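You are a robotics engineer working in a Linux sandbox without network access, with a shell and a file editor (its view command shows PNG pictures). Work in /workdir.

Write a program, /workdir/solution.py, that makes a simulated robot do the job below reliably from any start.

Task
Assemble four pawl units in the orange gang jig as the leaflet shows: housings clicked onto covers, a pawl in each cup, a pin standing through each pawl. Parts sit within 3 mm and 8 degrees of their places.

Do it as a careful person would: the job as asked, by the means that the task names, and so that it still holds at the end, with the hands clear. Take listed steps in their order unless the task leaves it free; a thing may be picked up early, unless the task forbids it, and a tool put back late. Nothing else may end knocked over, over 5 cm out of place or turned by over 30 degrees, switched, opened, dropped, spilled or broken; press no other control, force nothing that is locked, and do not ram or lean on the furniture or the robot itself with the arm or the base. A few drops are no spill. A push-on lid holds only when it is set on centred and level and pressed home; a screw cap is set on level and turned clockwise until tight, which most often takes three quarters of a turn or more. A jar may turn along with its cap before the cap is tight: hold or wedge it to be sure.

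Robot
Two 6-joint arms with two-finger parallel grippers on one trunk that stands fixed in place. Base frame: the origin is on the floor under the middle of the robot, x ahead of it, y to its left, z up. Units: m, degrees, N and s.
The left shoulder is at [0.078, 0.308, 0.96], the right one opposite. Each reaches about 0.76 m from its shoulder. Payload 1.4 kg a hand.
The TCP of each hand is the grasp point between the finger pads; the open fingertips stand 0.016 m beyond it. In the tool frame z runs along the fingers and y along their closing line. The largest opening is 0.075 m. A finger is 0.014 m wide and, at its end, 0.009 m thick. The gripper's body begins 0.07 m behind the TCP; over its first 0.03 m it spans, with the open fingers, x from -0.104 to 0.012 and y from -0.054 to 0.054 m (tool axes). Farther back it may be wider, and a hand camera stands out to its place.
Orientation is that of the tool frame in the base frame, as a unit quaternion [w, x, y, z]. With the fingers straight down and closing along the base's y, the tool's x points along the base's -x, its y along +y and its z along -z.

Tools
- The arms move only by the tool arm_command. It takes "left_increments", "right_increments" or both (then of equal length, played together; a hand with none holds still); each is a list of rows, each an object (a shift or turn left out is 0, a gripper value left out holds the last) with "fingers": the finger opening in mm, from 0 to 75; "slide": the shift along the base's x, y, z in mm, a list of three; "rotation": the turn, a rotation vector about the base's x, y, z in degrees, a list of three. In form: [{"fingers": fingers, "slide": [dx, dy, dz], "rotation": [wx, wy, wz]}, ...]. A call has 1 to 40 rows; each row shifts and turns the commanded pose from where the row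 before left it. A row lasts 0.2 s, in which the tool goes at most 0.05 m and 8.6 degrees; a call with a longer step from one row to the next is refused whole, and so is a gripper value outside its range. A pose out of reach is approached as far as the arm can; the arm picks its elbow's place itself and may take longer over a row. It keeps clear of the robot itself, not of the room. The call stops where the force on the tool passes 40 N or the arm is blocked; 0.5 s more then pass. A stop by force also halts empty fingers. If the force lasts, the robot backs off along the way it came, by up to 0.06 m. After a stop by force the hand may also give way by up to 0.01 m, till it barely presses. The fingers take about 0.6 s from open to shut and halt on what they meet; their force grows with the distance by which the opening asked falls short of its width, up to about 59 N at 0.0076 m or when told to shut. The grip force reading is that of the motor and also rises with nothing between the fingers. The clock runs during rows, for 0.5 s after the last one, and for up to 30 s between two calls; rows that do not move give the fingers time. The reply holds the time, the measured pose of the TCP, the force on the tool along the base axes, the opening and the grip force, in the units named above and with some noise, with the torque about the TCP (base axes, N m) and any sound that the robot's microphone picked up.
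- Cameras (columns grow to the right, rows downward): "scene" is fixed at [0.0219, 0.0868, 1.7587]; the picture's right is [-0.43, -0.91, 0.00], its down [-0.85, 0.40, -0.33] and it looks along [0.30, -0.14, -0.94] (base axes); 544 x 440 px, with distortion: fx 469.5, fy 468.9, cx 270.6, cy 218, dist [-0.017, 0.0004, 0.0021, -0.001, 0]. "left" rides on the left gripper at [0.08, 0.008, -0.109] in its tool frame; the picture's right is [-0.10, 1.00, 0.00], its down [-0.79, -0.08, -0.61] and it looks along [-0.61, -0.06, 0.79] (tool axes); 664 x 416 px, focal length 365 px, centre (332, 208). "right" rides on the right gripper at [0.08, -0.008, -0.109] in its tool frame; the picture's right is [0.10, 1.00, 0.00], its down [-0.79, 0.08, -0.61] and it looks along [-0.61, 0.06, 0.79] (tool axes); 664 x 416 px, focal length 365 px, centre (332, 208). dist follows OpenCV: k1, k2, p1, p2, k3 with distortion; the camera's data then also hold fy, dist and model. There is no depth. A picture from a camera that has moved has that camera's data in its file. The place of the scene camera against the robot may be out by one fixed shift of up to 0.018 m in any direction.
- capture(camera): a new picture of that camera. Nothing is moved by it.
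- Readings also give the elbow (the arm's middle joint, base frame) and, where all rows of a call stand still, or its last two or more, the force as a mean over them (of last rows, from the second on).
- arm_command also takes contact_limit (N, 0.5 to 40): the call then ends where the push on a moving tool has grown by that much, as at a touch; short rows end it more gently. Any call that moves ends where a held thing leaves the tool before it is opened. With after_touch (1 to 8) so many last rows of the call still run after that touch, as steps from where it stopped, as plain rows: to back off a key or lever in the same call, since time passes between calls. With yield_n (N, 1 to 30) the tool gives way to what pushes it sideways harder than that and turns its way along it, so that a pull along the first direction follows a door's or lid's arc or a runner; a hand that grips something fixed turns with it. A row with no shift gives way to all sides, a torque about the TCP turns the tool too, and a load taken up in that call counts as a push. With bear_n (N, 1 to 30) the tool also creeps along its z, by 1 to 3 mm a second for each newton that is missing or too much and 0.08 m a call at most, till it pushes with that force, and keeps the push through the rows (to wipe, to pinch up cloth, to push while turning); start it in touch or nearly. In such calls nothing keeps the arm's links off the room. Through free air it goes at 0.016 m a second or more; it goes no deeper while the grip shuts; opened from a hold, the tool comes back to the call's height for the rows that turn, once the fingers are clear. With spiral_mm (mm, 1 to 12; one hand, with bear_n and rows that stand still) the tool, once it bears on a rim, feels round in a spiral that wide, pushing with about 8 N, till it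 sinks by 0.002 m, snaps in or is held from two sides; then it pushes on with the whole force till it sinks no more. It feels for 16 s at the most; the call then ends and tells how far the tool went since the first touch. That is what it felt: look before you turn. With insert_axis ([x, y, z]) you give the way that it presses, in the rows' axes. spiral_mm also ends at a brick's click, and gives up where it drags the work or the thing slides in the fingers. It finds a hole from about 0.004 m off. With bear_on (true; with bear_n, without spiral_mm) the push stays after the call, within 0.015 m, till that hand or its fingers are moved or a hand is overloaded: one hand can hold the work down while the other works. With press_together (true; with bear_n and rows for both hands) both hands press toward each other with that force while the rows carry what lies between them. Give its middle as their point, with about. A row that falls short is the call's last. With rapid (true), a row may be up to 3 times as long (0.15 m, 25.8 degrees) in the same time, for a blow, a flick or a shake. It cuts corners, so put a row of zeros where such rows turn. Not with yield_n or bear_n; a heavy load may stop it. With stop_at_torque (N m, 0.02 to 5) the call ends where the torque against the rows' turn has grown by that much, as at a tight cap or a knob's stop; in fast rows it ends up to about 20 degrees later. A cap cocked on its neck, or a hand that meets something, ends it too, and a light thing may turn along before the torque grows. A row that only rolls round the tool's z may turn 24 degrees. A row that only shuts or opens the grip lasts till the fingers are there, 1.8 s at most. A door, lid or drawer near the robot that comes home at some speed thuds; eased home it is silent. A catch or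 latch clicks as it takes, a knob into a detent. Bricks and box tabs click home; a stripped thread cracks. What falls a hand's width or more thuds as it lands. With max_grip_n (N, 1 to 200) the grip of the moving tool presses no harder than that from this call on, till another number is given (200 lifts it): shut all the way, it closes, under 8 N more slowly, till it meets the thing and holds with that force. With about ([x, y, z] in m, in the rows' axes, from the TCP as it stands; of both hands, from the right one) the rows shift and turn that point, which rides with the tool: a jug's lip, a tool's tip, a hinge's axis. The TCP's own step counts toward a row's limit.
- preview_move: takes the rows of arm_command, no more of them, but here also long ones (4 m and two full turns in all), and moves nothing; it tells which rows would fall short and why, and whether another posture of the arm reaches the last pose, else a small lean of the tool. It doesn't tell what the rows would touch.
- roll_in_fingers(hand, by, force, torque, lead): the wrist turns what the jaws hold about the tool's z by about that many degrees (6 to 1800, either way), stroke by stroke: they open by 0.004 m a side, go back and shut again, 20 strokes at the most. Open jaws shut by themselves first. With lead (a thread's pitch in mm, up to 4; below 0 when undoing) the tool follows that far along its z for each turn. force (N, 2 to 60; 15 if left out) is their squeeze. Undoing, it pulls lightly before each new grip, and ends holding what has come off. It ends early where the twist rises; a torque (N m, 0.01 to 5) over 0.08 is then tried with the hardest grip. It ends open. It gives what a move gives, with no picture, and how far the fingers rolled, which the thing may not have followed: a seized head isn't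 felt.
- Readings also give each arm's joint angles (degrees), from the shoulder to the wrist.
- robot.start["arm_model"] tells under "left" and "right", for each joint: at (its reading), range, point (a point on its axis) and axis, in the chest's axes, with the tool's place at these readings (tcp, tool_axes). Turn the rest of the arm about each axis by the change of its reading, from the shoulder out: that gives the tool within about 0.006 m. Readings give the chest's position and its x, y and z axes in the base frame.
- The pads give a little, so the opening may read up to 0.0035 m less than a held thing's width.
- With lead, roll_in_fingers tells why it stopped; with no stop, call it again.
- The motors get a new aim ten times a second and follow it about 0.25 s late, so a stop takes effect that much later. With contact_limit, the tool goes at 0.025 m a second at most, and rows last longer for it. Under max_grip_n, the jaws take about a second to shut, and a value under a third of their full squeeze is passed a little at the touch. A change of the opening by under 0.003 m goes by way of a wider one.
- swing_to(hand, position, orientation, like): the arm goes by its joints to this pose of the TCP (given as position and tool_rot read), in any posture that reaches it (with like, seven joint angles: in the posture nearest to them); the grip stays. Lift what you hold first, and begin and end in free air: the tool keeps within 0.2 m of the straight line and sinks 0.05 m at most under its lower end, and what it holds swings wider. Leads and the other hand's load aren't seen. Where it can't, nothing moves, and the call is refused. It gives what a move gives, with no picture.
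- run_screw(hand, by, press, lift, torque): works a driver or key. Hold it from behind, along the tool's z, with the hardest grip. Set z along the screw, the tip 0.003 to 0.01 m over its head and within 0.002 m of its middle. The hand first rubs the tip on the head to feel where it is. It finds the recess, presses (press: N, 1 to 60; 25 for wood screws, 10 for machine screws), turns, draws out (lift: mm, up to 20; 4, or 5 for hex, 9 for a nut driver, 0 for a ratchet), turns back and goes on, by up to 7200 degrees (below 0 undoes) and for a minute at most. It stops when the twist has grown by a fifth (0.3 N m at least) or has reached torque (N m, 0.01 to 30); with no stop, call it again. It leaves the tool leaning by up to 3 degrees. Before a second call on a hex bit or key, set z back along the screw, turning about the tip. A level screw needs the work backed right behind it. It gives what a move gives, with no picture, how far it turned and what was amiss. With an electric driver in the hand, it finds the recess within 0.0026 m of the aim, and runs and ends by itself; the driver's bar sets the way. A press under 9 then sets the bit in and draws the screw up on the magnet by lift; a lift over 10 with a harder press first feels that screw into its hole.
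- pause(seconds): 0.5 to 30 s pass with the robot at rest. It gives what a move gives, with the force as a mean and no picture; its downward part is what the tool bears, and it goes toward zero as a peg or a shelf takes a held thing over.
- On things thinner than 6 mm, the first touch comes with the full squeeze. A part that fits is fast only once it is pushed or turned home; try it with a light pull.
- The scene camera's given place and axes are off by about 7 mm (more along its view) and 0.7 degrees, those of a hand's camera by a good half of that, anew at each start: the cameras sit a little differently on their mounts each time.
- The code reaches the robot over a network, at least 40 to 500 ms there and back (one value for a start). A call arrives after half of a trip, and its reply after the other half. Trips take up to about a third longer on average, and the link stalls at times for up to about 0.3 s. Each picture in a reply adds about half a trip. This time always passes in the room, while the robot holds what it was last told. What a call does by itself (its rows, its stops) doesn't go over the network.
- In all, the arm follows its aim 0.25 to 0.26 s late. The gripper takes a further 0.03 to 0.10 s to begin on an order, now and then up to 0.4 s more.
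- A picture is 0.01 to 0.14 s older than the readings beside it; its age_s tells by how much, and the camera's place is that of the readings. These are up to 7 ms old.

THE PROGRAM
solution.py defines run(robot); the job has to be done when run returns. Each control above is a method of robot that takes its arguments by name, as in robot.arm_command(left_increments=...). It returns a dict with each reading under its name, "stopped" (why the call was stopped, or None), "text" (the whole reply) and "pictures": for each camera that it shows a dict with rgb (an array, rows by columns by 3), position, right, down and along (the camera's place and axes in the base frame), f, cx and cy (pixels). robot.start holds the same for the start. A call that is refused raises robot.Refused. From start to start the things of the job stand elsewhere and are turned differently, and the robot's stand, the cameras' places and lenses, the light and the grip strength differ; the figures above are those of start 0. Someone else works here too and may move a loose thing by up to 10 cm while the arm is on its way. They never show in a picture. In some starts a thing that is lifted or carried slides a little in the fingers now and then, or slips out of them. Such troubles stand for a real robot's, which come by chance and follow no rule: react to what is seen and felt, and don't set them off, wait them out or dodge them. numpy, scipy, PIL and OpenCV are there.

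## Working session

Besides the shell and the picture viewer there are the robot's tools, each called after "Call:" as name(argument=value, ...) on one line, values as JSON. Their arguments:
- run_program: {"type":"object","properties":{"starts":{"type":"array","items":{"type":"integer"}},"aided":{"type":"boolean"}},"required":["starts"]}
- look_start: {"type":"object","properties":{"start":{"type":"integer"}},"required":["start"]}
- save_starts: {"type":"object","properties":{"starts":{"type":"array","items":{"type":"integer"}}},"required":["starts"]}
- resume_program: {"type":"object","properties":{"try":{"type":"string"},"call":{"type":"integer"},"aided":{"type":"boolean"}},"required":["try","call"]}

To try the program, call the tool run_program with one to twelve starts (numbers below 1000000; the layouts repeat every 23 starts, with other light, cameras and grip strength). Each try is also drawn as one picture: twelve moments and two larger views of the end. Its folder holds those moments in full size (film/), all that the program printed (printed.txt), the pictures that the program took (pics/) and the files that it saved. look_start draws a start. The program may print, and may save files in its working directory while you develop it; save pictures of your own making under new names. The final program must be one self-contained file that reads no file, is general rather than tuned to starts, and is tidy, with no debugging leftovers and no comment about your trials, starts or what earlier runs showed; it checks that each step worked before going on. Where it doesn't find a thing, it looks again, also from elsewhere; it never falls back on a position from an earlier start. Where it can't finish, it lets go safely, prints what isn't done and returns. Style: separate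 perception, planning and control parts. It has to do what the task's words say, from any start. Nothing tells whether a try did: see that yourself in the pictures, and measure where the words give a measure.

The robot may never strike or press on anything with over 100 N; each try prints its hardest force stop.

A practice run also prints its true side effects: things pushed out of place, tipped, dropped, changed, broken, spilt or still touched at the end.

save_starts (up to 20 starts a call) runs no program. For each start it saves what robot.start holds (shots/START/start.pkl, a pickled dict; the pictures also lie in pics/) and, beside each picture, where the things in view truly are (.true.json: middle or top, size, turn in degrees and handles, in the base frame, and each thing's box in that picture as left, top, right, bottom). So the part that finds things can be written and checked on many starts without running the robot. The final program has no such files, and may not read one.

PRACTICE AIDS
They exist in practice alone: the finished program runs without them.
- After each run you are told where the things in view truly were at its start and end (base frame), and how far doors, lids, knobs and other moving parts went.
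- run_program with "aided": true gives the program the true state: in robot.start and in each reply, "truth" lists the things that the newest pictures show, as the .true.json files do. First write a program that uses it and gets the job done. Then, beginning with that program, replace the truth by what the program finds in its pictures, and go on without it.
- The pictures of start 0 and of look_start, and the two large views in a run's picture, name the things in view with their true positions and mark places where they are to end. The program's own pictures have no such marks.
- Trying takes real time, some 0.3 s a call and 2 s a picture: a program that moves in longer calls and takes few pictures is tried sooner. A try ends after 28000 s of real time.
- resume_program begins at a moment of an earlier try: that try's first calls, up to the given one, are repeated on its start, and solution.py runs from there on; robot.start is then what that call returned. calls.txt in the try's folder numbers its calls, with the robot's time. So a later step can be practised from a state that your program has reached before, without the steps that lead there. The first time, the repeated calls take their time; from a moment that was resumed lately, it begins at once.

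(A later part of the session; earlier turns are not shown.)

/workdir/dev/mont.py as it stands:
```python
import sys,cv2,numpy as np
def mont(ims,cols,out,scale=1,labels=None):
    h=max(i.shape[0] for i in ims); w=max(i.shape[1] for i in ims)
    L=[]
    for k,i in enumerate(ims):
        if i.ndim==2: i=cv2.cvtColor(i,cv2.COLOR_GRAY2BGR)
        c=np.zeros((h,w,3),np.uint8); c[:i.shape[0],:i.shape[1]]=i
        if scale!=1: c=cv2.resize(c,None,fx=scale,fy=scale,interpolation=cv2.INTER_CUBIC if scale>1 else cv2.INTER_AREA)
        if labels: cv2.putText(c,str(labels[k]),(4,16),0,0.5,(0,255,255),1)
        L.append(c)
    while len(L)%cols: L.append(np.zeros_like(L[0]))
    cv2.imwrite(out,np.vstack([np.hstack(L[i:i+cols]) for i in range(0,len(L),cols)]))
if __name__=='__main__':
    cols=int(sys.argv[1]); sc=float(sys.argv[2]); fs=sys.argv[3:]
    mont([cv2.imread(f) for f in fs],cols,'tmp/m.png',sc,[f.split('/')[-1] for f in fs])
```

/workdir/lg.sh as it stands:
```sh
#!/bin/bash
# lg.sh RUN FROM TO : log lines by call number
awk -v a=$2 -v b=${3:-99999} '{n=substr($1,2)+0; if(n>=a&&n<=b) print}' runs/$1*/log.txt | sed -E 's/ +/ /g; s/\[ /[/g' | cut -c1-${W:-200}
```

```bash
cd /workdir; W=190 ./lg.sh 026_start35 1110 1137; echo; W=190 ./lg.sh 026_start47 525 625
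```

```text
[1110 1858s] look right 0.3s shift [1.02 0.07] han0.48/739 rac0.90/790 pin0.63/20 pin0.88/66
[1111 1860s] fingers 0 3.1 jitter [0.6 0. 2. ]
[1112 1860s] look right 0.3s shift [1.38 0.16] pin0.69/29 rac0.94/756
[1113 1862s] fingers 12.9 12.3 jitter [0.2 0.1 0.2]
[1114 1864s] move r [592.6 -269.7 55.6] by 9.1 err [0.62 0.15 1.67] rot [0.22 -0.15 0.19] F [-3.9, -0.7, 0.0] w 12.3
[1115 1864s] look right 0.3s shift [0.41 0.08] han0.56/742 rac0.92/749 pin0.82/38 pin0.64/59
[1116 1866s] move r [592.8 -269. 46.4] by 11.3 err [0.43 0.24 1.07] rot [-0.1 -0.21 -0.02] F [-3.0, -0.5, 0.8] w 12.3
[1117 1866s] look right 0.3s shift [0.76 0.1 ] han0.60/742 rac0.93/777 pin0.70/31 pin0.74/66
[1120 1870s] creep True n 3 from [0.6 0. 4.8] to [0.5 0.2 0.7]
[1121 1870s] look right 0.3s shift [0.45 0.06] han0.59/742 rac0.93/781 pin0.80/31 pin0.75/66
[1127 1877s] creep True n 6 from [0.4 0.1 1.1] to [0.6 0.3 0.6]
[1128 1877s] look right 0.3s shift [0.58 0.12] han0.57/739 rac0.91/790 pin0.55/23 pin0.77/63
[1129 1879s] fingers 0 3.8 jitter [-0.1 0.1 -0.1]
[1130 1879s] look right 0.3s shift [0.92 0.09] pin0.78/27 rac0.96/748
[1130 1879s] GRIPPED w 3.8 [-0.3 -0. 0.2 0.2 1.9 -0.2]
[1131 1882s] move r [592.9 -268.6 75.7] by 32.0 err [0.19 0.01 -1.09] rot [-0.04 0.01 -0.02] F [-2.4, -0.1, -0.7] w 3.8
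[1132 1882s] look right 0.3s shift [1.27 0.13] pin0.59/49 rac0.93/744
[1132 1882s] PICKED pin w 3.8 inhand [0.6 -0.2 -0.4 -1.1 -1.5 -0.4]
[1132 1882s] TROUBLE no clear way was found
[1133 1884s] TROUBLE a pose is out of reach
[1134 1886s] TROUBLE a pose is out of reach
[1135 1888s] TROUBLE a pose is out of reach
[1135 1888s] GRIP pin [591.5 -313.5 7. ] yaw -0.0 tilt 0.2 right True w 5 tip [0.2 -0.6 19.5] goal [359.5 39.7 40.9] yaw 44.9 tilt 0.3 lean 8 8
[1135 1888s] TROUBLE no clear way was found
[1136 1892s] TROUBLE a pose is out of reach
[1137 1894s] TROUBLE a pose is out of reach

[525 956s] creep True n 12 from [-1.4 1.2 -1. ] to [0.5 0.1 -1. ]
[526 956s] look left 0.6s shift [0.21 0.15] paw0.82/55 jig0.67/1005 hou0.80/961 hou0.90/175 hou0.85/1170 hou0.58/54
[534 964s] creep True n 8 from [0.7 0.2 6.8] to [-0.4 -0.2 -0. ]
[535 964s] look left 0.7s shift [0.38 0.03] paw0.87/50 jig0.68/963 hou0.82/952 hou0.92/180 hou0.84/1136
[535 964s] DOWN [-0.2 -0.4 0.2] yaw 0.1 tilt 0.6 inhand [-0.4 -0. 22.2] w 6.4
[536 967s] fingers 13.4 13.8 jitter [-0. -0.2 0.2]
[537 969s] move l [352.9 136.9 103. ] by 32.0 err [1.18 0.94 1.81] rot [0.02 0.05 0. ] F [-3.3, 0.6, -1.0] w 13.8
[538 969s] look left 0.8s shift [0.44 0.08] han0.82/740 jig0.74/1000 str0.92/84 hou0.80/918 hou0.88/139 hou0.84/1240 hou0.77/416 paw0.83/52
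[539 972s] move l [361.2 144.3 106.6] by 9.8 err [0.56 0.87 2.27] rot [0.1 -0.37 0.32] F [0.9, 0.4, -0.4] w 13.8
[540 974s] fingers 75 74.8 jitter [-0.6 0.1 -0.3]
[541 974s] look left 0.8s shift [0.54 0.12] han0.88/709 jig0.68/917 str0.92/183 hou0.90/279 hou0.92/166 hou0.82/1289 hou0.79/510 paw0.91/63
[541 974s] adopt pawl 2 3 ('[352.9 136.9 46.1] yaw -1.0 tilt 0.8', array([0.91, 197.87]))
[541 974s] EXAMINED pawl 3 [-0.3 -0.7 -0.4] yaw -1.3 tilt 0.9 [0.91 197.87] [0 0 0 0]
[541 974s] TRUE hub pawl [364. 136. 51.] -1.0 0 [46. 56.]
[541 974s] SHOVE [615.7 194.2 9. ] yaw -78.0 tilt 178.3 left [0. -9. 17.3] lean 28 [-23.99 0.7 0. ]
[541 974s] TROUBLE no clear way was found
[541 974s] SHOVE [615.7 194.2 9. ] yaw -78.0 tilt 178.3 left [0. 9. 17.3] lean 28 [-23.99 0.7 0. ]
[541 974s] TROUBLE no clear way was found
[541 974s] SHOVE [615.7 194.2 9. ] yaw -78.0 tilt 178.3 left [0. -9. 17.3] lean 28 [-23.99 0.7 0. ]
[541 974s] TROUBLE no clear way was found
[541 974s] SHOVE [615.7 194.2 9. ] yaw -78.0 tilt 178.3 left [0. 9. 17.3] lean 28 [-23.99 0.7 0. ]
[541 974s] TROUBLE no clear way was found
[541 974s] SHOVE [615.7 194.2 9. ] yaw -78.0 tilt 178.3 left [0. -9. 17.3] lean 28 [-23.99 0.7 0. ]
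[541 974s] TROUBLE no clear way was found
[541 974s] SHOVE [615.7 194.2 9. ] yaw -78.0 tilt 178.3 left [0. 9. 17.3] lean 28 [-23.99 0.7 0. ]
[541 974s] TROUBLE no clear way was found
[541 974s] SHOVE [615.7 194.2 9. ] yaw -78.0 tilt 178.3 left [0. -9. 17.3] lean 28 [-23.99 0.7 0. ]
[541 974s] TROUBLE no clear way was found
[541 974s] SHOVE [615.7 194.2 9. ] yaw -78.0 tilt 178.3 left [0. 9. 17.3] lean 28 [-23.99 0.7 0. ]
[541 974s] TROUBLE no clear way was found
[541 974s] SHOVE [615.7 194.2 9. ] yaw -78.0 tilt 178.3 left [0. -9. 17.3] lean 28 [-23.99 0.7 0. ]
[541 974s] TROUBLE no clear way was found
[541 974s] SHOVE [615.7 194.2 9. ] yaw -78.0 tilt 178.3 left [0. 9. 17.3] lean 28 [-23.99 0.7 0. ]
[541 974s] TROUBLE no clear way was found
[541 974s] SHOVE [615.7 194.2 9. ] yaw -78.0 tilt 178.3 left [0. -9. 17.3] lean 28 [-23.99 0.7 0. ]
[541 974s] TROUBLE no clear way was found
[541 974s] SHOVE [615.7 194.2 9. ] yaw -78.0 tilt 178.3 left [0. 9. 17.3] lean 28 [-23.99 0.7 0. ]
[541 974s] TROUBLE no clear way was found
[541 974s] SHOVE [615.7 194.2 9. ] yaw -78.0 tilt 178.3 left [0. -9. 17.3] lean 28 [-23.99 0.7 0. ]
[541 974s] TROUBLE no clear way was found
[541 974s] SHOVE [615.7 194.2 9. ] yaw -78.0 tilt 178.3 left [0. 9. 17.3] lean 28 [-23.99 0.7 0. ]
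[541 974s] TROUBLE no clear way was found
[541 974s] SHOVE [615.7 194.2 9. ] yaw -78.0 tilt 178.3 left [0. -9. 17.3] lean 28 [-23.99 0.7 0. ]
[541 974s] TROUBLE no clear way was found
[541 974s] SHOVE [615.7 194.2 9. ] yaw -78.0 tilt 178.3 left [0. 9. 17.3] lean 28 [-23.99 0.7 0. ]
[541 974s] TROUBLE no clear way was found
[541 974s] SHOVE [615.7 194.2 9. ] yaw -78.0 tilt 178.3 left [0. -9. 17.3] lean 28 [-23.99 0.7 0. ]
[541 974s] TROUBLE no clear way was found
[541 974s] SHOVE [615.7 194.2 9. ] yaw -78.0 tilt 178.3 left [0. 9. 17.3] lean 28 [-23.99 0.7 0. ]
[541 974s] TROUBLE no clear way was found
[541 974s] SHOVE [615.7 194.2 9. ] yaw -78.0 tilt 178.3 left [0. -9. 17.3] lean 28 [-23.99 0.7 0. ]
[541 974s] TROUBLE no clear way was found
[541 974s] GRIP pin [586.9 -126.5 7.3] yaw 0.4 tilt 0.3 right True w 5 tip [0.4 -0.4 19.5] goal [353.8 36.6 41. ] yaw 0.7 tilt 0.1 lean 8 8
[542 1008s] move l [270. 450. 240.] by 344.6 err [-0.67 -0.13 -0.78] rot [0.02 -0.24 0.21] F [-0.2, 0.2, -1.5] w 74.8
[543 1015s] move r [585.6 -125.4 90. ] by 429.8 err [0.47 1.04 -3.98] rot [-0.21 0.17 0.32] F [-2.3, -1.8, -0.4] w 67.5
[544 1016s] move r [585.6 -125.4 75.9] by 10.1 err [1.28 0.09 2.18] rot [0.39 -0.55 -0.01] F [4.5, 2.7, -1.5] w 67.5
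[545 1020s] fingers 12.9 14.2 jitter [0.9 0.5 2.7]
[546 1020s] look right 0.6s shift [0.95 0.08] han0.74/714 rac0.75/1341 pin0.55/53 pin0.44/48 pin0.35/48 pin0.37/53
[546 1020s] LOSE pin [586.99 -126.46 19.75]
[546 1020s] TROUBLE a pin is not where it was
[547 1022s] fingers 20.2 20.1 jitter [-0.1 -0.4 -0.2]
[547 1022s] TROUBLE a pose is out of reach
[548 1023s] fingers 26.1 26.2 jitter [-0.2 -0.1 -0.1]
[548 1023s] TROUBLE a pose is out of reach
[549 1024s] fingers 32.2 32.0 jitter [-0.1 -0.2 0. ]
[549 1024s] TROUBLE a pose is out of reach
[549 1024s] SEARCHED pin [587. -126. 20.] []
[549 1024s] GRIP pin [587.3 -170.4 7.2] yaw 0.5 tilt 0.3 right True w 5 tip [0.4 -0.4 19.5] goal [353.9 36.6 41. ] yaw 0.7 tilt 0.1 lean 8 8
[550 1028s] move r [586.9 -125.9 90. ] by 8.9 err [0.09 0.27 -1.65] rot [0.08 -0.01 -0. ] F [-2.2, -1.1, 0.5] w 32.0
[551 1029s] move r [586. -169. 90.] by 43.4 err [0.88 -1.4 0.81] rot [-0.08 -0.27 -0.08] F [3.2, 0.8, 0.7] w 32.0
[552 1030s] move r [586. -169. 75.8] by 15.1 err [0.67 0.95 0.72] rot [0.23 -0.3 -0.08] F [0.9, 0.8, 0.8] w 32.0
[553 1032s] fingers 12.9 13.2 jitter [-0.1 -0.2 1.2]
[554 1032s] look right 0.5s shift [1.28 0.08] han0.75/714 rac0.78/1382 pin0.58/47 pin0.34/49 pin0.27/55
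[554 1032s] LOSE pin [587.38 -170.32 19.67]
[554 1032s] TROUBLE a pin is not where it was
[555 1034s] fingers 19.2 19.2 jitter [-0.3 0.1 -0.3]
[556 1037s] move r [586.1 -167.8 118.8] by 40.0 err [1.28 0.78 5.08] rot [0.21 -0.3 0.09] F [7.5, 2.1, 1.3] w 19.2
[556 1037s] SEARCHED pin [587. -170. 20.] []
[556 1037s] GRIP pin [587.8 -214.2 6.8] yaw 0.5 tilt 0.6 right True w 5 tip [0.3 -0.5 19.5] goal [353.9 36.6 41. ] yaw 15.7 tilt 0.1 lean 7 8
[557 1041s] move r [587.1 -213. 90. ] by 57.1 err [0.21 0.72 -2.61] rot [-0.23 0.46 0.65] F [-0.2, -0.6, -0.2] w 19.2
[558 1043s] move r [587.1 -213. 75.5] by 11.9 err [1.09 0.52 0.95] rot [0.07 -0.07 -0.3 ] F [2.2, 0.5, -0.1] w 19.2
[559 1044s] fingers 12.9 13.9 jitter [0.4 1. -0. ]
[560 1044s] look right 0.3s shift [1.24 0.15] han0.83/714 rac0.85/883 pin0.46/49
[561 1046s] move r [587.2 -213. 55.5] by 20.1 err [-1.34 -0.24 -1.85] rot [0.07 0.1 -0.11] F [-3.3, -1.3, 0.6] w 13.1
[562 1046s] look right 0.3s shift [1.12 0.06] han0.76/711 rac0.88/793 pin0.65/54
[563 1048s] move r [587.3 -213. 46.5] by 8.4 err [0.43 0.08 0.91] rot [0.11 -0.36 -0.11] F [-1.1, -0.3, -0.4] w 13.1
[564 1048s] look right 0.2s shift [0.65 0.11] han0.73/714 rac0.88/700 pin0.68/60
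[566 1051s] creep True n 2 from [0.3 0.3 4.6] to [-0.1 -0.5 -0.5]
[567 1051s] look right 0.2s shift [0.41 0.17] han0.68/714 rac0.87/666 pin0.65/61
[568 1053s] fingers 0 4.0 jitter [-0.6 -0.5 -4.1]
[569 1053s] look right 0.3s shift [0.66 0.1 ] pin0.93/20 rac0.89/721
[569 1053s] GRIPPED w 4.0 [-1.8 0. 4.2 -1. 2.2 -0.2]
[570 1056s] move r [585.8 -213. 70.7] by 32.0 err [-1.18 -0.64 -2.59] rot [-0.17 0.25 -0.02] F [0.3, 0.0, -0.6] w 4.0
[571 1056s] look right 0.3s shift [1.65 0.15] pin0.84/41 rac0.90/865 pin0.00/14
[571 1056s] PICKED pin w 4.0 inhand [-2.1 -0.2 4.1 -2.1 4.7 -0.3]
[572 1058s] move r [584.9 -213.3 115. ] by 45.3 err [0.64 -0.01 2.82] rot [0.08 -0.45 -0.03] F [-1.9, -0.5, -0.2] w 4.0
[573 1062s] move r [351.5 38. 114.3] by 343.4 err [-1.28 -1.44 -3.17] rot [-0.34 0.41 -0.11] F [0.1, -0.1, -1.0] w 4.0
[574 1062s] look right 0.7s shift [1.55 0.37] pin0.88/28 jig0.81/948 hou0.83/1116 hou0.84/1147 paw0.95/105 paw0.93/78
[575 1064s] move r [351.7 37.9 93.6] by 16.3 err [-0.31 -0.44 0.77] rot [-0.13 -0.17 0.02] F [-0.6, 0.1, 0.2] w 4.0
[576 1064s] look right 0.6s shift [1. 0.16] pin0.87/36 jig0.83/953 hou0.86/1098 hou0.87/1189 paw0.96/72 paw0.86/72
[582 1070s] creep True n 6 from [1.5 -0.4 0.9] to [-0.3 -0.3 -0.1]
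[583 1070s] look right 0.6s shift [0.74 0.14] pin0.91/29 jig0.82/964 hou0.83/1082 hou0.88/1213 paw0.94/80 paw0.88/71
[596 1082s] creep True n 13 from [-0.4 -0.3 9. ] to [0.1 0.5 -0.2]
[597 1082s] look right 0.6s shift [1.56 0.2 ] pin0.78/20 jig0.73/930 hou0.84/1120 hou0.87/1269 paw0.98/49 paw0.80/69
[597 1082s] DOWN [0.3 0.5 -1.5] yaw 0.3 tilt 5.7 inhand [-1.5 -1.3 32.7] w 4.0
[598 1084s] creep True n 1 from [0.3 0.8 -0.9] to [0.2 0.1 -1.4]
[599 1084s] look right 0.6s shift [0.54 0.06] pin0.94/18 jig0.77/895 hou0.84/1104 hou0.87/1272 paw0.98/59 paw0.84/68
[613 1097s] creep True n 14 from [-0.1 0. 8.2] to [0.2 0.6 -0.2]
[614 1097s] look right 0.6s shift [0.49 0.19] jig0.78/885 hou0.82/1146 hou0.87/1267 paw0.98/36 paw0.81/66
[614 1097s] DOWN [0.8 0.3 -0.4] yaw 0.3 tilt 5.9 inhand [-1.4 -1.3 32.6] w 4.0
[615 1099s] fingers 13.0 12.8 jitter [0.3 0.4 -0.4]
[616 1102s] move r [349. 39.6 104.5] by 32.0 err [0.55 1.47 -0.08] rot [0.23 -0.01 0.03] F [-0.3, 0.6, -1.3] w 12.8
[617 1102s] look right 0.6s shift [1.33 0.12] han0.33/714 jig0.81/931 hou0.84/1110 hou0.87/1180 paw0.78/118 paw0.92/76
[618 1108s] move r [356.2 53.5 103.1] by 14.4 err [-0.36 0.15 0.88] rot [0.33 0.03 0.46] F [1.0, 1.4, -0.1] w 12.8
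[619 1110s] fingers 75 75.1 jitter [-0.1 0.5 0.6]
[620 1110s] look right 0.9s shift [0.71 0.4 ] han0.85/669 jig0.62/778 str0.82/21 hou0.93/201 hou0.87/1139 hou0.86/777 hou0.79/870 paw0.84/112 paw0.88/68 paw0.76/50
[621 1118s] move r [367.1 27.6 103.1] by 27.5 err [-0.43 1.96 3.31] rot [0.42 0.11 -0.17] F [-0.5, 0.0, -0.3] w 75.1
[622 1118s] look right 0.8s shift [0.66 0.14] han0.81/669 jig0.71/963 rac0.96/213 hou0.78/801 hou0.87/1165 hou0.79/722 hou0.79/252 paw0.89/102
[622 1118s] adopt pin 3 2 ('[353.5 37.5 41.6] yaw 0.2 tilt 2.5', array([0.86, 57.67]))
[622 1118s] EXAMINED pin 2 [-0.5 0.1 0.4] yaw 0.1 tilt 2.5 [0.86 57.67] [0 0 0 0]
[622 1118s] TRUE pivot pin [362. 36. 53.] -52.0 4 [40. 66.]
[622 1118s] TROUBLE no pin can be picked up
[622 1118s] TROUBLE no pin can be picked up
[622 1118s] TROUBLE no pin can be picked up
[622 1118s] TROUBLE no pin can be picked up
[622 1118s] TROUBLE no pin can be picked up
[622 1118s] TROUBLE no pin can be picked up
[622 1118s] TROUBLE no pin can be picked up
[622 1118s] TROUBLE no pin can be picked up
[622 1118s] TROUBLE no pin can be picked up
[622 1118s] TROUBLE no pin can be picked up
[622 1118s] TROUBLE no pin can be picked up
[622 1118s] TROUBLE no pin can be picked up
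[622 1118s] TROUBLE no pin can be picked up
[622 1118s] TROUBLE no pin can be picked up
[622 1118s] TROUBLE no pin can be picked up
[622 1118s] TROUBLE no pin can be picked up
[622 1118s] TROUBLE no pin can be picked up
[622 1118s] TROUBLE no pin can be picked up
[622 1118s] TROUBLE no pin can be picked up
[622 1118s] TROUBLE no pin can be picked up
[622 1118s] TROUBLE no pin can be picked up
[623 1131s] move r [270. -372.9 240. ] by 434.6 err [0.26 1.36 -0.22] rot [0.02 -0.13 0.09] F [0.6, 0.0, 0.3] w 75.1
[623 1131s] jig [431.2 71.2 25.6] z0 0.22 yaw 0.3 tilt 0.2 
[623 1131s] rack [587.6 -147.9 7.6] z0 -0.85 yaw 0.5 tilt 0.2 
[623 1131s] strip [584.8 292.2 9.6] z0 -0.4 yaw 0.4 tilt 0.0 
[623 1131s] leaflet [736.5 35. 133.5] z0 0.0 yaw 0.0 tilt 0.0 
[623 1131s] pin [587.2 -81.9 19.7] z0 7.15 yaw 0.5 tilt 0.4 
[623 1131s] cover [491.9 22.3 34.6] z0 19.38 yaw -0.8 tilt 2.2 
[623 1131s] cover [388.3 21.3 33.8] z0 18.72 yaw -1.2 tilt 3.2 
[623 1131s] cover [387.7 122.2 34.9] z0 20.04 yaw -0.1 tilt 1.0 
[623 1131s] cover [491.8 121.8 34.1] z0 19.02 yaw -2.0 tilt 2.8 
[623 1131s] housing [485.1 121.4 54. ] z0 36.81 yaw 0.2 tilt 0.1 
[623 1131s] housing [381.8 20.3 54.5] z0 37.31 yaw -0.1 tilt 0.3 
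[623 1131s] housing [381.3 121.1 54.5] z0 37.33 yaw 0.5 tilt 0.3 
[623 1131s] housing [486.1 21.6 54. ] z0 36.86 yaw 0.3 tilt 0.2 
[623 1131s] pawl [355.3 37.4 50.7] z0 45.93 yaw -0.2 tilt 0.4 
[623 1131s] pawl [460.3 37.8 50.5] z0 45.71 yaw -0.0 tilt 0.8 
[623 1131s] pawl [616.2 196.5 4.1] z0 8.91 yaw 74.7 tilt 178.3 
[623 1131s] pawl [354.9 137.2 50.7] z0 45.92 yaw -0.9 tilt 1.2 
[623 1131s] pin [353.3 37. 54.1] z0 41.62 yaw 0.2 tilt 2.5 
```

```bash
cd /workdir; W=200 ./lg.sh 026_start47 200 530 | grep -v "look\|move \|creep\|fingers" | uniq | sed -n '/pawl/,$p' | head -70; cat runs/026_start47/printed.txt | uniq | tail -5
```

```text
[278 493s] adopt pawl 3 7 ('[584.7 313.6 15.3] yaw -49.5 tilt 0.8', array([0.94, 321.88]))
[278 493s] adopt pawl 3 3 ('[584.7 313.6 15.3] yaw -49.5 tilt 0.8', array([0.93, 325.15]))
[278 493s] adopt pawl 3 7 ('[585. 269.6 15.3] yaw -9.5 tilt 0.6', array([0.93, 321.94]))
[278 493s] adopt pawl 3 3 ('[585. 269.6 15.3] yaw -9.5 tilt 0.6', array([0.92, 323.44]))
[278 493s] adopt pawl 3 7 ('[600.9 216.9 10.1] yaw 72.5 tilt 25.9', array([0.74, 306.19]))
[278 493s] adopt pawl 3 3 ('[600.9 217. 10.2] yaw 72.4 tilt 25.9', array([0.73, 307.63]))
[278 493s] adopt pawl 3 7 ('[592. 353.6 11.9] yaw -85.6 tilt 44.1', array([0.85, 172.5 ]))
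[278 493s] adopt pawl 3 3 ('[592.2 353.6 11.6] yaw -87.1 tilt 43.2', array([0.85, 175.5 ]))
[278 493s] SEARCHED pawl [580. 255. 10.] ['[584.7 313.6 15.4] yaw -49.6 tilt 0.5', '[585. 269.6 15.3] yaw -9.6 tilt 0.3', '[600.9 217. 10.2] yaw 72.4 tilt 25.9', '[592.2 353.6 11.6] yaw -87.1 tilt 43.
[278 493s] GRIP pawl [585. 269.6 15.3] yaw -9.6 tilt 0.3 left True w 8 tip [0. 0. 5.7] goal [353.9 36.9 47.2] yaw 0.4 tilt 0.1 lean 0 0
[289 541s] GRIPPED w 6.5 [-1.4 -0.1 -1.1 -0.1 0.1 5.5]
[291 544s] PICKED pawl w 6.5 inhand [-1.5 -0.1 -1.2 -0. 0.5 5.7]
[324 577s] DOWN [0.1 0. 0.4] yaw 0.8 tilt 0.5 inhand [1.3 -0. 24.2] w 6.5
[330 592s] adopt pawl 2 3 ('[354.4 36.8 46. ] yaw 1.7 tilt 1.1', array([0.94, 213.79]))
[330 592s] EXAMINED pawl 2 [0.6 0.2 -0.5] yaw 1.1 tilt 1.1 [0.94 213.79] [0 0 0 0]
[330 592s] TRUE hub pawl [365. 37. 51.] 2.0 0 [46. 56.]
[330 592s] GRIP pawl [584.8 313.3 15.6] yaw -49.7 tilt 0.4 left True w 8 tip [-0. -0.1 6.7] goal [353.1 137.4 49. ] yaw 0.4 tilt 0.1 lean 16 16
[354 643s] GRIPPED w 6.7 [-1.1 -0.6 -1. -2.5 -0.3 -9.3]
[356 646s] PICKED pawl w 6.7 inhand [-1. -0.6 -1. -2.4 -0.4 -9. ]
[385 677s] DOWN [0.1 -0.1 1.4] yaw 3.0 tilt 0.4 inhand [2.8 -0.1 24.6] w 6.7
[391 687s] adopt pawl 2 3 ('[458.1 37.1 46. ] yaw -0.2 tilt 0.7', array([0.87, 199.24]))
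[391 687s] EXAMINED pawl 0 [0.1 -0.7 -0.2] yaw -0.5 tilt 0.7 [0.87 199.24] [0 0 0 0]
[391 687s] TRUE hub pawl [469. 36. 51.] 0.0 0 [46. 56.]
[391 687s] GRIP pawl [601.1 217. 10.4] yaw 73.2 tilt 26.6 left False w 8 tip [-0.1 -0.2 4.7] goal [350.4 239.4 0.5] yaw 0.0 tilt 0.0 lean 35 8
[410 722s] LOSE pawl [599.98 219.99 14.42]
[410 722s] TROUBLE a pawl is not where it was
[422 744s] adopt pawl 3 7 ('[615.8 194. 8.9] yaw -33.2 tilt 179.3', array([0.68, 283.5 ]))
[422 744s] adopt pawl 3 3 None
[422 744s] adopt pawl 3 7 ('[615.8 194. 9. ] yaw -106.1 tilt 179.5', array([0.69, 270. ]))
[422 744s] adopt pawl 3 3 None
[422 744s] SEARCHED pawl [600. 220. 14.] []
[422 744s] GRIP pawl [592.5 353.5 11.6] yaw -86.2 tilt 43.1 left False w 8 tip [1. 3.6 8.8] goal [349.4 357.8 2.9] yaw 0.0 tilt 24.0 lean 17 33
[441 780s] GRIPPED w 6.2 [2.4 2.8 -1.8 10.7 -12.2 5.5]
[443 783s] PICKED pawl w 6.2 inhand [2.5 2.7 -2. 10.2 -12. 5.4]
[456 799s] DOWN [-0.3 -0.3 0.4] yaw -0.3 tilt 0.5 inhand [10.9 0.1 19.7] w 6.2
[458 803s] LOSE pawl [352.06 359.26 7.36]
[467 823s] adopt pawl 3 7 ('[348.4 357.3 0.7] yaw -0.6 tilt 0.4', array([0.79, 315.51]))
[467 823s] adopt pawl 3 3 ('[348.4 357.3 0.7] yaw -0.5 tilt 0.5', array([0.8, 315.5]))
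[467 823s] adopt pawl 3 7 None
[467 823s] SEARCHED pawl [352. 359. 7.] ['[348.6 357.2 0.1] yaw -0.5 tilt 0.2']
[474 843s] adopt pawl 3 7 ('[348.5 357.3 0.2] yaw -0.4 tilt 1.7', array([0.91, 300.95]))
[474 843s] adopt pawl 3 3 ('[348.6 357.3 0.2] yaw -0.4 tilt 1.7', array([0.91, 296.44]))
[474 843s] SEARCHED pawl [352. 359. 7.] []
[481 861s] SEARCHED pawl [585. 226. 10.] []
[491 885s] adopt pawl 3 7 ('[615.7 194.2 8.9] yaw -135.9 tilt 178.9', array([0.75, 295.74]))
[491 885s] adopt pawl 3 3 ('[615.7 194.2 9. ] yaw -78.0 tilt 178.3', array([0.76, 296.63]))
[491 885s] SEARCHED pawl [585. 270. 10.] ['[615.7 194.2 9. ] yaw -78.0 tilt 178.3']
[491 885s] GRIP pawl [348.6 357.2 0.1] yaw -0.6 tilt 0.3 left True w 8 tip [0. 0. 5.7] goal [457.1 137.8 47.9] yaw 0.2 tilt 0.0 lean 0 0
[506 933s] GRIPPED w 6.4 [0.3 -0. 0.8 0. 0.2 -1.4]
[508 936s] PICKED pawl w 6.4 inhand [0.2 -0. 0.8 0.1 0.3 -1.5]
Trouble: a pin is not where it was.
Trouble: no pin can be picked up.
Not done: station 1 lacks its pin.
Not done: station 2 lacks its pawl, pin.
Not done: station 4 lacks its pin.
```

```bash
cd /workdir; W=200 ./lg.sh 026_start46 200 530 | grep -v "look\|move \|creep" | uniq | sed -n '/pawl/,$p' | head -90
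```

```text
[292 581s] adopt pawl 3 7 ('[533.2 215.8 15.3] yaw -50.0 tilt 0.9', array([0.97, 227.26]))
[292 581s] adopt pawl 3 3 ('[533.2 215.8 15.3] yaw -50.0 tilt 0.9', array([0.97, 227.27]))
[292 581s] adopt pawl 3 7 ('[521.3 121.4 13.7] yaw 12.7 tilt 107.7', array([0.92, 322.11]))
[292 581s] adopt pawl 3 3 ('[521.3 121.4 13.7] yaw 12.8 tilt 107.7', array([0.92, 323.6 ]))
[292 581s] adopt pawl 3 7 ('[530.8 153. 13.6] yaw -5.9 tilt 107.8', array([0.97, 321.63]))
[292 581s] adopt pawl 3 3 ('[530.8 153. 13.6] yaw -6.0 tilt 107.9', array([0.97, 317.15]))
[292 581s] adopt pawl 3 7 ('[533.2 215.9 15.2] yaw -50.1 tilt 0.3', array([0.95, 233.03]))
[292 581s] adopt pawl 3 3 ('[533.2 215.9 15.3] yaw -50.0 tilt 0.9', array([0.97, 227.24]))
[292 581s] adopt pawl 3 7 ('[520.5 251.1 8.1] yaw -86.8 tilt 1.1', array([0.87, 132.14]))
[292 581s] adopt pawl 3 3 ('[520.6 251.3 8. ] yaw -86.8 tilt 0.4', array([0.86, 139.64]))
[292 581s] SEARCHED pawl [530. 154. 10.] ['[533.2 215.9 15.3] yaw -49.9 tilt 0.4', '[521.3 121.5 13.6] yaw 12.8 tilt 107.7', '[530.8 153.1 13.6] yaw -5.9 tilt 107.9', '[520.6 251.3 8. ] yaw -86.8 tilt
[292 581s] GRIP pawl [533.2 215.9 15.3] yaw -49.9 tilt 0.4 left True w 8 tip [0. 0. 5.7] goal [406.6 40. 47.8] yaw 0.6 tilt 0.3 lean 0 0
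[296 623s] fingers 15.6 15.4 jitter [0.1 1. -1.2]
[329 660s] fingers 0 6.2 jitter [0.5 -0.1 1. ]
[330 660s] GRIPPED w 6.2 [0.3 0.1 -0.8 -0.2 0.4 5.6]
[332 664s] PICKED pawl w 6.2 inhand [0.4 0.1 -0.8 -0.2 0.2 6.3]
[359 699s] DOWN [0.6 -0.4 -0.1] yaw -3.3 tilt 0.6 inhand [-2.2 -0.3 22.7] w 6.2
[360 701s] fingers 13.2 13.4 jitter [-0.4 -0.5 2.1]
[364 709s] fingers 75 74.8 jitter [0.2 0. 0.1]
[365 709s] adopt pawl 2 3 ('[406.9 38. 46. ] yaw 2.2 tilt 0.1', array([0.95, 214.37]))
[365 709s] EXAMINED pawl 1 [0.2 -1. -0.3] yaw 1.4 tilt 0.4 [0.95 214.37] [0 0 0 0]
[365 709s] TRUE hub pawl [419. 35. 51.] 2.0 0 [46. 56.]
[365 709s] GRIP pawl [521.2 251.3 7.7] yaw -86.7 tilt 1.0 left True w 8 tip [-0.1 0. 6.7] goal [407.6 -60.5 48.9] yaw 0.3 tilt 0.4 lean 15 16
[369 755s] fingers 15.6 15.9 jitter [0.9 0.1 1.2]
[392 781s] fingers 0 6.5 jitter [0.6 0.1 0.5]
[393 781s] GRIPPED w 6.5 [0.1 -0.4 -1. -1.3 -0.5 -4.9]
[395 784s] PICKED pawl w 6.5 inhand [0. -0.5 -1.1 -1.7 -0.2 -5.6]
[432 831s] DOWN [0. 0.3 -0.4] yaw -0.3 tilt 0.3 inhand [1.9 0. 25. ] w 6.5
[433 834s] fingers 13.5 13.1 jitter [-0.1 0.1 -0. ]
[437 844s] fingers 75 74.6 jitter [0.1 -0.4 0.9]
[438 844s] adopt pawl 2 3 ('[407.6 -60. 45.3] yaw -1.6 tilt 0.5', array([0.84, 167.04]))
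[438 844s] EXAMINED pawl 0 [-0.2 0.3 -0.8] yaw -1.7 tilt 0.8 [0.84 167.04] [0 0 0 0]
[438 844s] TRUE hub pawl [419. -63. 51.] -1.0 0 [46. 56.]
[438 844s] GRIP pawl [521.6 121.2 13.8] yaw 11.9 tilt 107.7 left False w 8 tip [-2. 0. 10.] goal [304.1 141.7 4.9] yaw 0.0 tilt 48.0 lean 36 24
[441 873s] fingers 15.6 16.1 jitter [0.3 0.2 0.5]
[458 894s] fingers 0 0.2 jitter [1.2 -0.5 1.4]
[459 896s] fingers 15.6 15.3 jitter [-0.1 0. 0.2]
[467 907s] fingers 0 0.0 jitter [0.2 -0.3 0.7]
[468 908s] fingers 15.6 15.8 jitter [-0.1 0.2 -0.1]
[470 910s] LOSE pawl [516.65 121.16 14.55]
[470 910s] TROUBLE a pawl is not where it was
[471 913s] fingers 21.8 22.2 jitter [-0.2 -0.1 0.3]
[474 920s] fingers 75 75.1 jitter [-0.1 0.2 0.2]
[479 933s] adopt pawl 3 7 ('[527.9 123.7 11.9] yaw 26.0 tilt 52.2', array([0.93, 321.39]))
[479 933s] adopt pawl 3 3 ('[528. 123.7 11.9] yaw 26.2 tilt 52.3', array([0.94, 323. ]))
[479 933s] SEARCHED pawl [517. 121. 15.] ['[528. 123.7 11.9] yaw 26.2 tilt 52.3']
[479 933s] GRIP pawl [528. 123.7 11.9] yaw 26.2 tilt 52.3 left False w 8 tip [-3.5 0. 6.5] goal [301. 141.6 1.7] yaw 0.0 tilt 12.0 lean 20 20
[481 955s] fingers 15.6 15.0 jitter [-0.1 -0.2 0.2]
[491 968s] fingers 0 6.6 jitter [-0.3 0.2 0.3]
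[492 968s] GRIPPED w 6.6 [-2. -4.1 0.7 -18.6 19. 23.2]
[494 973s] PICKED pawl w 6.6 inhand [-0.9 -4.8 0.9 -24.8 18.7 29.2]
[494 973s] TROUBLE there is no place to leave the pawl
[497 979s] TROUBLE there is no place to leave the pawl
[499 982s] TROUBLE there is no place to leave the pawl
[501 985s] TROUBLE there is no place to leave the pawl
[501 985s] SHOVE [2.3 -8.3 158.7] yaw -91.3 tilt 165.8 left [0. -9. 17.3] lean 28 [9.3 22.13 0. ]
[502 995s] TEXT None | left hand out of reach, approached as far as the arm can: row 37 (row 37: the arm would meet the robot's body; short by 0.014 m and 5.0 degrees) / left joints allow a turn about
[503 996s] TEXT None | left hand out of reach, approached as far as the arm can: row 1 (row 1: the arm would meet the robot's body; short by 0.011 m and 4.0 degrees) / left joints allow a turn about t
[504 998s] fingers 0 6.6 jitter [85.5 -27.3 -2.9]
[511 1016s] LOSE pawl [3.05 -8.05 153.31]
[513 1022s] jig [380.4 -27.5 25.6] z0 0.26 yaw 0.4 tilt 0.3 
[513 1022s] rack [536.8 -246.4 7.3] z0 -1.06 yaw 0.5 tilt 0.2 
[513 1022s] strip [533.7 193.6 9.3] z0 -0.67 yaw 0.4 tilt 0.2 
[513 1022s] leaflet [730.3 -60.1 133.5] z0 0.0 yaw -9.0 tilt 0.0 
[513 1022s] pin [537.2 -312.3 19.3] z0 6.75 yaw 0.5 tilt 0.4 
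[513 1022s] pin [537. -268.4 19.3] z0 6.82 yaw 0.5 tilt 0.1 
[513 1022s] pin [536.6 -224.2 19.2] z0 6.72 yaw 0.5 tilt 0.5 
[513 1022s] pin [536.1 -180.3 19.4] z0 6.86 yaw 0.5 tilt 0.7 
[513 1022s] cover [440.4 -77. 34.5] z0 19.64 yaw 1.1 tilt 2.7 
[513 1022s] cover [441.5 23.8 34.1] z0 19.02 yaw -1.2 tilt 1.7 
[513 1022s] cover [337.8 -76.7 36.2] z0 21.48 yaw 0.6 tilt 3.2 
[513 1022s] cover [337.5 22.6 35.1] z0 19.92 yaw -1.6 tilt 2.5 
[513 1022s] housing [434.8 22.6 53.7] z0 36.57 yaw 1.1 tilt 0.3 
[513 1022s] housing [331.6 -78.1 54.4] z0 37.26 yaw 0.6 tilt 0.4 
[513 1022s] housing [330.8 21.9 54.7] z0 37.57 yaw 0.8 tilt 0.4 
[513 1022s] housing [435.5 -77.5 53.8] z0 36.61 yaw -0.2 tilt 0.3 
[513 1022s] pawl [533.6 148.8 11.7] z0 13.61 yaw 13.1 tilt 107.7 
[513 1022s] pawl [408.8 38.2 50. ] z0 45.27 yaw 2.5 tilt 0.4 
[513 1022s] pawl [409.4 -60.1 50. ] z0 45.28 yaw -1.6 tilt 0.5 
```

```bash
cd /workdir; grep -l SHOVE runs/*/log.txt; for f in $(grep -l SHOVE runs/*/log.txt | grep -v 026_start47); do echo $f; grep -h "SHOVE\|SEARCHED\|GRIP pawl.*False\|TRUE" $f | sed -E 's/ +/ /g' | cut -c1-170 | grep -A2 "SHOVE\|False" | head -30; done
```

```text
runs/026_start46/log.txt
runs/026_start47/log.txt
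runs/026_start46/log.txt
[438 844s] GRIP pawl [521.6 121.2 13.8] yaw 11.9 tilt 107.7 left False w 8 tip [-2. 0. 10.] goal [304.1 141.7 4.9] yaw 0.0 tilt 48.0 lean 36 24
[479 933s] SEARCHED pawl [517. 121. 15.] ['[528. 123.7 11.9] yaw 26.2 tilt 52.3']
[479 933s] GRIP pawl [528. 123.7 11.9] yaw 26.2 tilt 52.3 left False w 8 tip [-3.5 0. 6.5] goal [301. 141.6 1.7] yaw 0.0 tilt 12.0 lean 20 20
[501 985s] SHOVE [ 2.3 -8.3 158.7] yaw -91.3 tilt 165.8 left [ 0. -9. 17.3] lean 28 [ 9.3 22.13 0. ]
```

```bash
cd /workdir; cat cr.py tmp/raw.py ov.sh dev/x6.py; ls runs/026_start46/ov | sed -n '/04[4-9]/p' | tr '\n' ' '; W=200 ./lg.sh 026_start46 438 470
```

```text
import sys,glob,cv2; sys.path.insert(0,'dev'); from mont import mont
# cr.py RUN cols scale x0 x1 y0 y1 n...   (crop of overlays, in picture pixels)
r=sorted(glob.glob(f'runs/{sys.argv[1]}*'))[0]; x0,x1,y0,y1=[2*int(a) for a in sys.argv[4:8]]; ns=sys.argv[8:]
mont([cv2.imread(f'{r}/ov/{int(n):04d}.jpg')[y0:y1,x0:x1] for n in ns],int(sys.argv[2]),'tmp/m.png',float(sys.argv[3]),ns)
import sys,glob,cv2,os,numpy as np; sys.path.insert(0,'/workdir/dev'); from mont import mont
def picmap(r):
    fs=sorted([f for f in glob.glob(f'{r}/pics/*.png') if 'scene' not in f and not os.path.basename(f).startswith('000')],key=lambda f:int(os.path.basename(f).split('_')[0]))
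    ns=[int(l.split()[0]) for l in open(f'{r}/calls.txt') if 'capture' in l]
    return dict(zip(ns[::-1],fs[::-1]))
# raw.py RUN cols scale gamma x0 x1 y0 y1 n...
if __name__=='__main__':
  r=sorted(glob.glob(f'/workdir/runs/{sys.argv[1]}*'))[0]; g=float(sys.argv[4]); x0,x1,y0,y1=map(int,sys.argv[5:9]); ns=sys.argv[9:]
  ims=[]; pm=picmap(r)
  for n in ns:
    im=cv2.imread(pm[int(n)])[y0:y1,x0:x1]
    im=(255*(im/255)**g).astype(np.uint8); s=float(sys.argv[3]); ims.append(cv2.resize(im,None,fx=s,fy=s,interpolation=cv2.INTER_CUBIC))
  mont(ims,int(sys.argv[2]),'/workdir/tmp/m.png',1,ns)
#!/bin/bash
# ov.sh RUN cols scale n...
r=$(ls -d runs/$1*|head -1); c=$2; s=$3; shift 3; f=""; for n in "$@"; do f="$f $r/ov/$(printf %04d $n).jpg"; done
python3 dev/mont.py $c $s $f
def run(robot):
    Spy(robot); J=load('/workdir/runs/024_start12/ck607.pkl'); _N['calls']=607
    arm=J.lookout.use('right'); rig=arm.rig; tip=np.array([0,0,20.])
    try:
        T=pose((520,-170,90),hand_rotations(0,8))
        arm.travel(raised(T,20),20); arm.move(T,pace=7)
        modes={'plain':({},0),'grip':({'max_grip_n':25},0),'zeros':({},5),'contact':({'contact_limit':30},0),'rapid':({'rapid':True},0),'yield':({'yield_n':30},0),'torque':({'stop_at_torque':5},0)}
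        for name,(opt,z) in modes.items():
            for what in ('fingers','slide'):
                out=[]
                try:
                    for k in range(8):
                        p0=apply(rig.tool(),tip)
                        if what=='fingers': arm.command([{'fingers':[5.,16.][k%2]}]+[{}]*z,**opt)
                        else: arm.command(arm.rows_to(pose((0,0,-0.5 if k<4 else 0.5))@arm.aim)+[{}]*z,**opt)
                        out.append((apply(rig.tool(),tip)-p0))
                except Trouble as t: log('J',name,t); continue
                out=np.array(out); log('J',name,what,'dz',out[:,2].round(1),'dxy',np.hypot(out[:,0],out[:,1]).round(1))
    except Exception: traceback.print_exc()
0046.jpg 0048.jpg 0442.jpg 0444.jpg 0446.jpg 0457.jpg 0461.jpg 0463.jpg 0466.jpg 0470.jpg 0475.jpg 0477.jpg 0479.jpg 0482.jpg 0484.jpg 0486.jpg 0490.jpg 0492.jpg 0494.jpg 0497.jpg 0499.jpg [438 844s] look left 0.7s shift [1.44 0.34] han0.84/665 jig0.68/637 rac0.81/360 str0.85/183 hou0.85/525 hou0.91/123 hou0.88/965 hou0.84/1131 paw0.90/12
[438 844s] adopt pawl 2 3 ('[407.6 -60. 45.3] yaw -1.6 tilt 0.5', array([0.84, 167.04]))
[438 844s] EXAMINED pawl 0 [-0.2 0.3 -0.8] yaw -1.7 tilt 0.8 [0.84 167.04] [0 0 0 0]
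[438 844s] TRUE hub pawl [419. -63. 51.] -1.0 0 [46. 56.]
[438 844s] GRIP pawl [521.6 121.2 13.8] yaw 11.9 tilt 107.7 left False w 8 tip [-2. 0. 10.] goal [304.1 141.7 4.9] yaw 0.0 tilt 48.0 lean 36 24
[439 868s] move l [503. 117.1 90. ] by 204.5 err [0.94 -1.76 0.28] rot [-0.09 0.09 -0.26] F [1.6, -1.8, -0.1] w 74.6
[440 870s] move l [503. 117.1 54.8] by 35.5 err [-0.15 1.3 1.51] rot [0.02 -0.2 0.26] F [-0.2, -0.4, 0.9] w 74.6
[441 873s] fingers 15.6 16.1 jitter [0.3 0.2 0.5]
[442 873s] look left 0.4s shift [0.84 0.14] han0.79/714 str0.87/820 hou0.90/253 paw0.89/117 paw0.97/102
[443 877s] move l [503. 117.1 34.8] by 22.3 err [-0.72 -0.59 -0.96] rot [-0.16 -0.04 -0.22] F [0.8, 0.7, 0.7] w 16.1
[444 877s] look left 0.4s shift [0.4 0.14] han0.79/707 str0.84/579 hou0.89/251 paw0.89/100 paw0.97/104
[445 880s] move l [503. 117.1 25.8] by 8.2 err [-1.37 0.14 -1.05] rot [-0.01 0.18 0.02] F [-0.5, -0.8, 1.6] w 16.1
[446 880s] look left 0.4s shift [0.65 0.12] han0.76/677 str0.88/441 hou0.64/228 paw0.80/90 paw0.96/63
[456 891s] creep True n 10 from [-0.7 0.3 2.2] to [0.1 0.8 -0.3]
[457 891s] look left 0.5s shift [0.55 0.12] han0.75/667 str0.84/431 hou0.57/221 paw0.79/89 paw0.96/57
[458 894s] fingers 0 0.2 jitter [1.2 -0.5 1.4]
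[459 896s] fingers 15.6 15.3 jitter [-0.1 0. 0.2]
[460 898s] move l [503. 117.1 34.8] by 11.2 err [1.68 -0.82 0.91] rot [0.07 -0.28 -0.15] F [0.0, -0.3, -2.0] w 15.3
[461 898s] look left 0.4s shift [0.49 0.09] han0.84/708 str0.85/616 hou0.88/248 paw0.47/100 paw0.97/104
[462 900s] move l [503.2 117.6 26.5] by 9.9 err [-0.27 0.89 0.93] rot [-0.07 -0.01 0.11] F [-1.3, 1.7, 0.3] w 15.3
[463 900s] look left 0.5s shift [0.8 0.15] han0.84/671 str0.83/522 hou0.90/229 paw0.37/82 paw0.98/83
[465 904s] creep True n 2 from [0.5 0.7 4.4] to [-0.9 0. 0.1]
[466 904s] look left 0.5s shift [0.43 0.13] han0.81/668 str0.86/465 hou0.80/233 paw0.39/82 paw0.97/65
[467 907s] fingers 0 0.0 jitter [0.2 -0.3 0.7]
[468 908s] fingers 15.6 15.8 jitter [-0.1 0.2 -0.1]
[469 910s] move l [503.2 117.6 35.4] by 11.5 err [0.97 -0.67 1.73] rot [0.01 -0.01 0.09] F [0.6, -1.0, -1.2] w 15.8
[470 910s] look left 0.5s shift [0.51 0.17] han0.81/714 str0.84/665 hou0.90/249 paw0.35/118 paw0.96/104
[470 910s] LOSE pawl [516.65 121.16 14.55]
[470 910s] TROUBLE a pawl is not where it was
```

```bash
cd /workdir; python3 cr.py 026_start46 3 1 230 450 100 300 442 457 461 466 490 492
```

```text
(no output)
```

View /workdir/tmp/m.png

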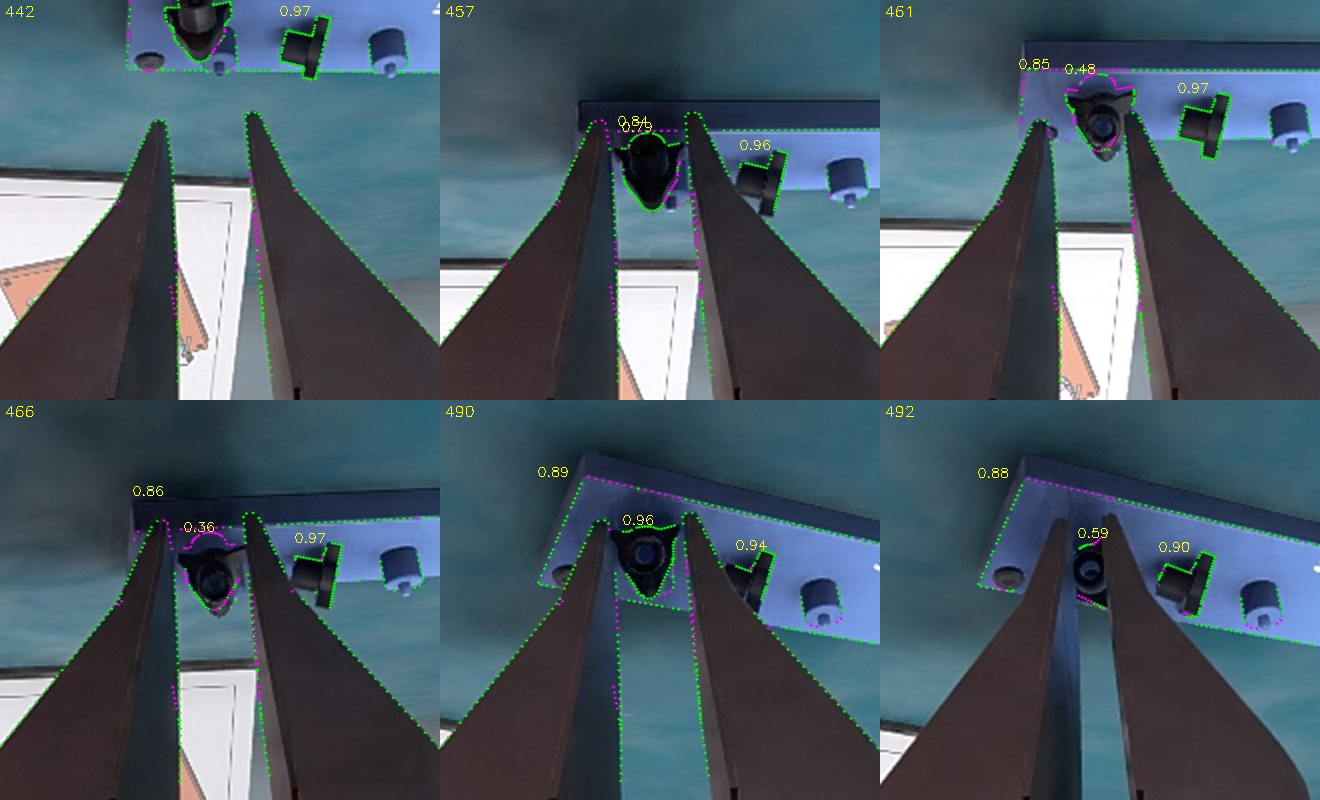

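```bash
cd /workdir; python3 cr.py 026_start47 2 1 180 520 20 200 546 554 560 564; cp tmp/m.png tmp/m1.png; python3 tmp/raw.py 026_start47 2 2 1 180 520 20 200 546 554 560 564; python3 - <<'EOF'
import cv2,numpy as np
a,b=cv2.imread('/workdir/tmp/m1.png'),cv2.imread('/workdir/tmp/m.png'); cv2.imwrite('/workdir/tmp/m.png',np.vstack([a,b]))
EOF
```

```text
(no output)
```

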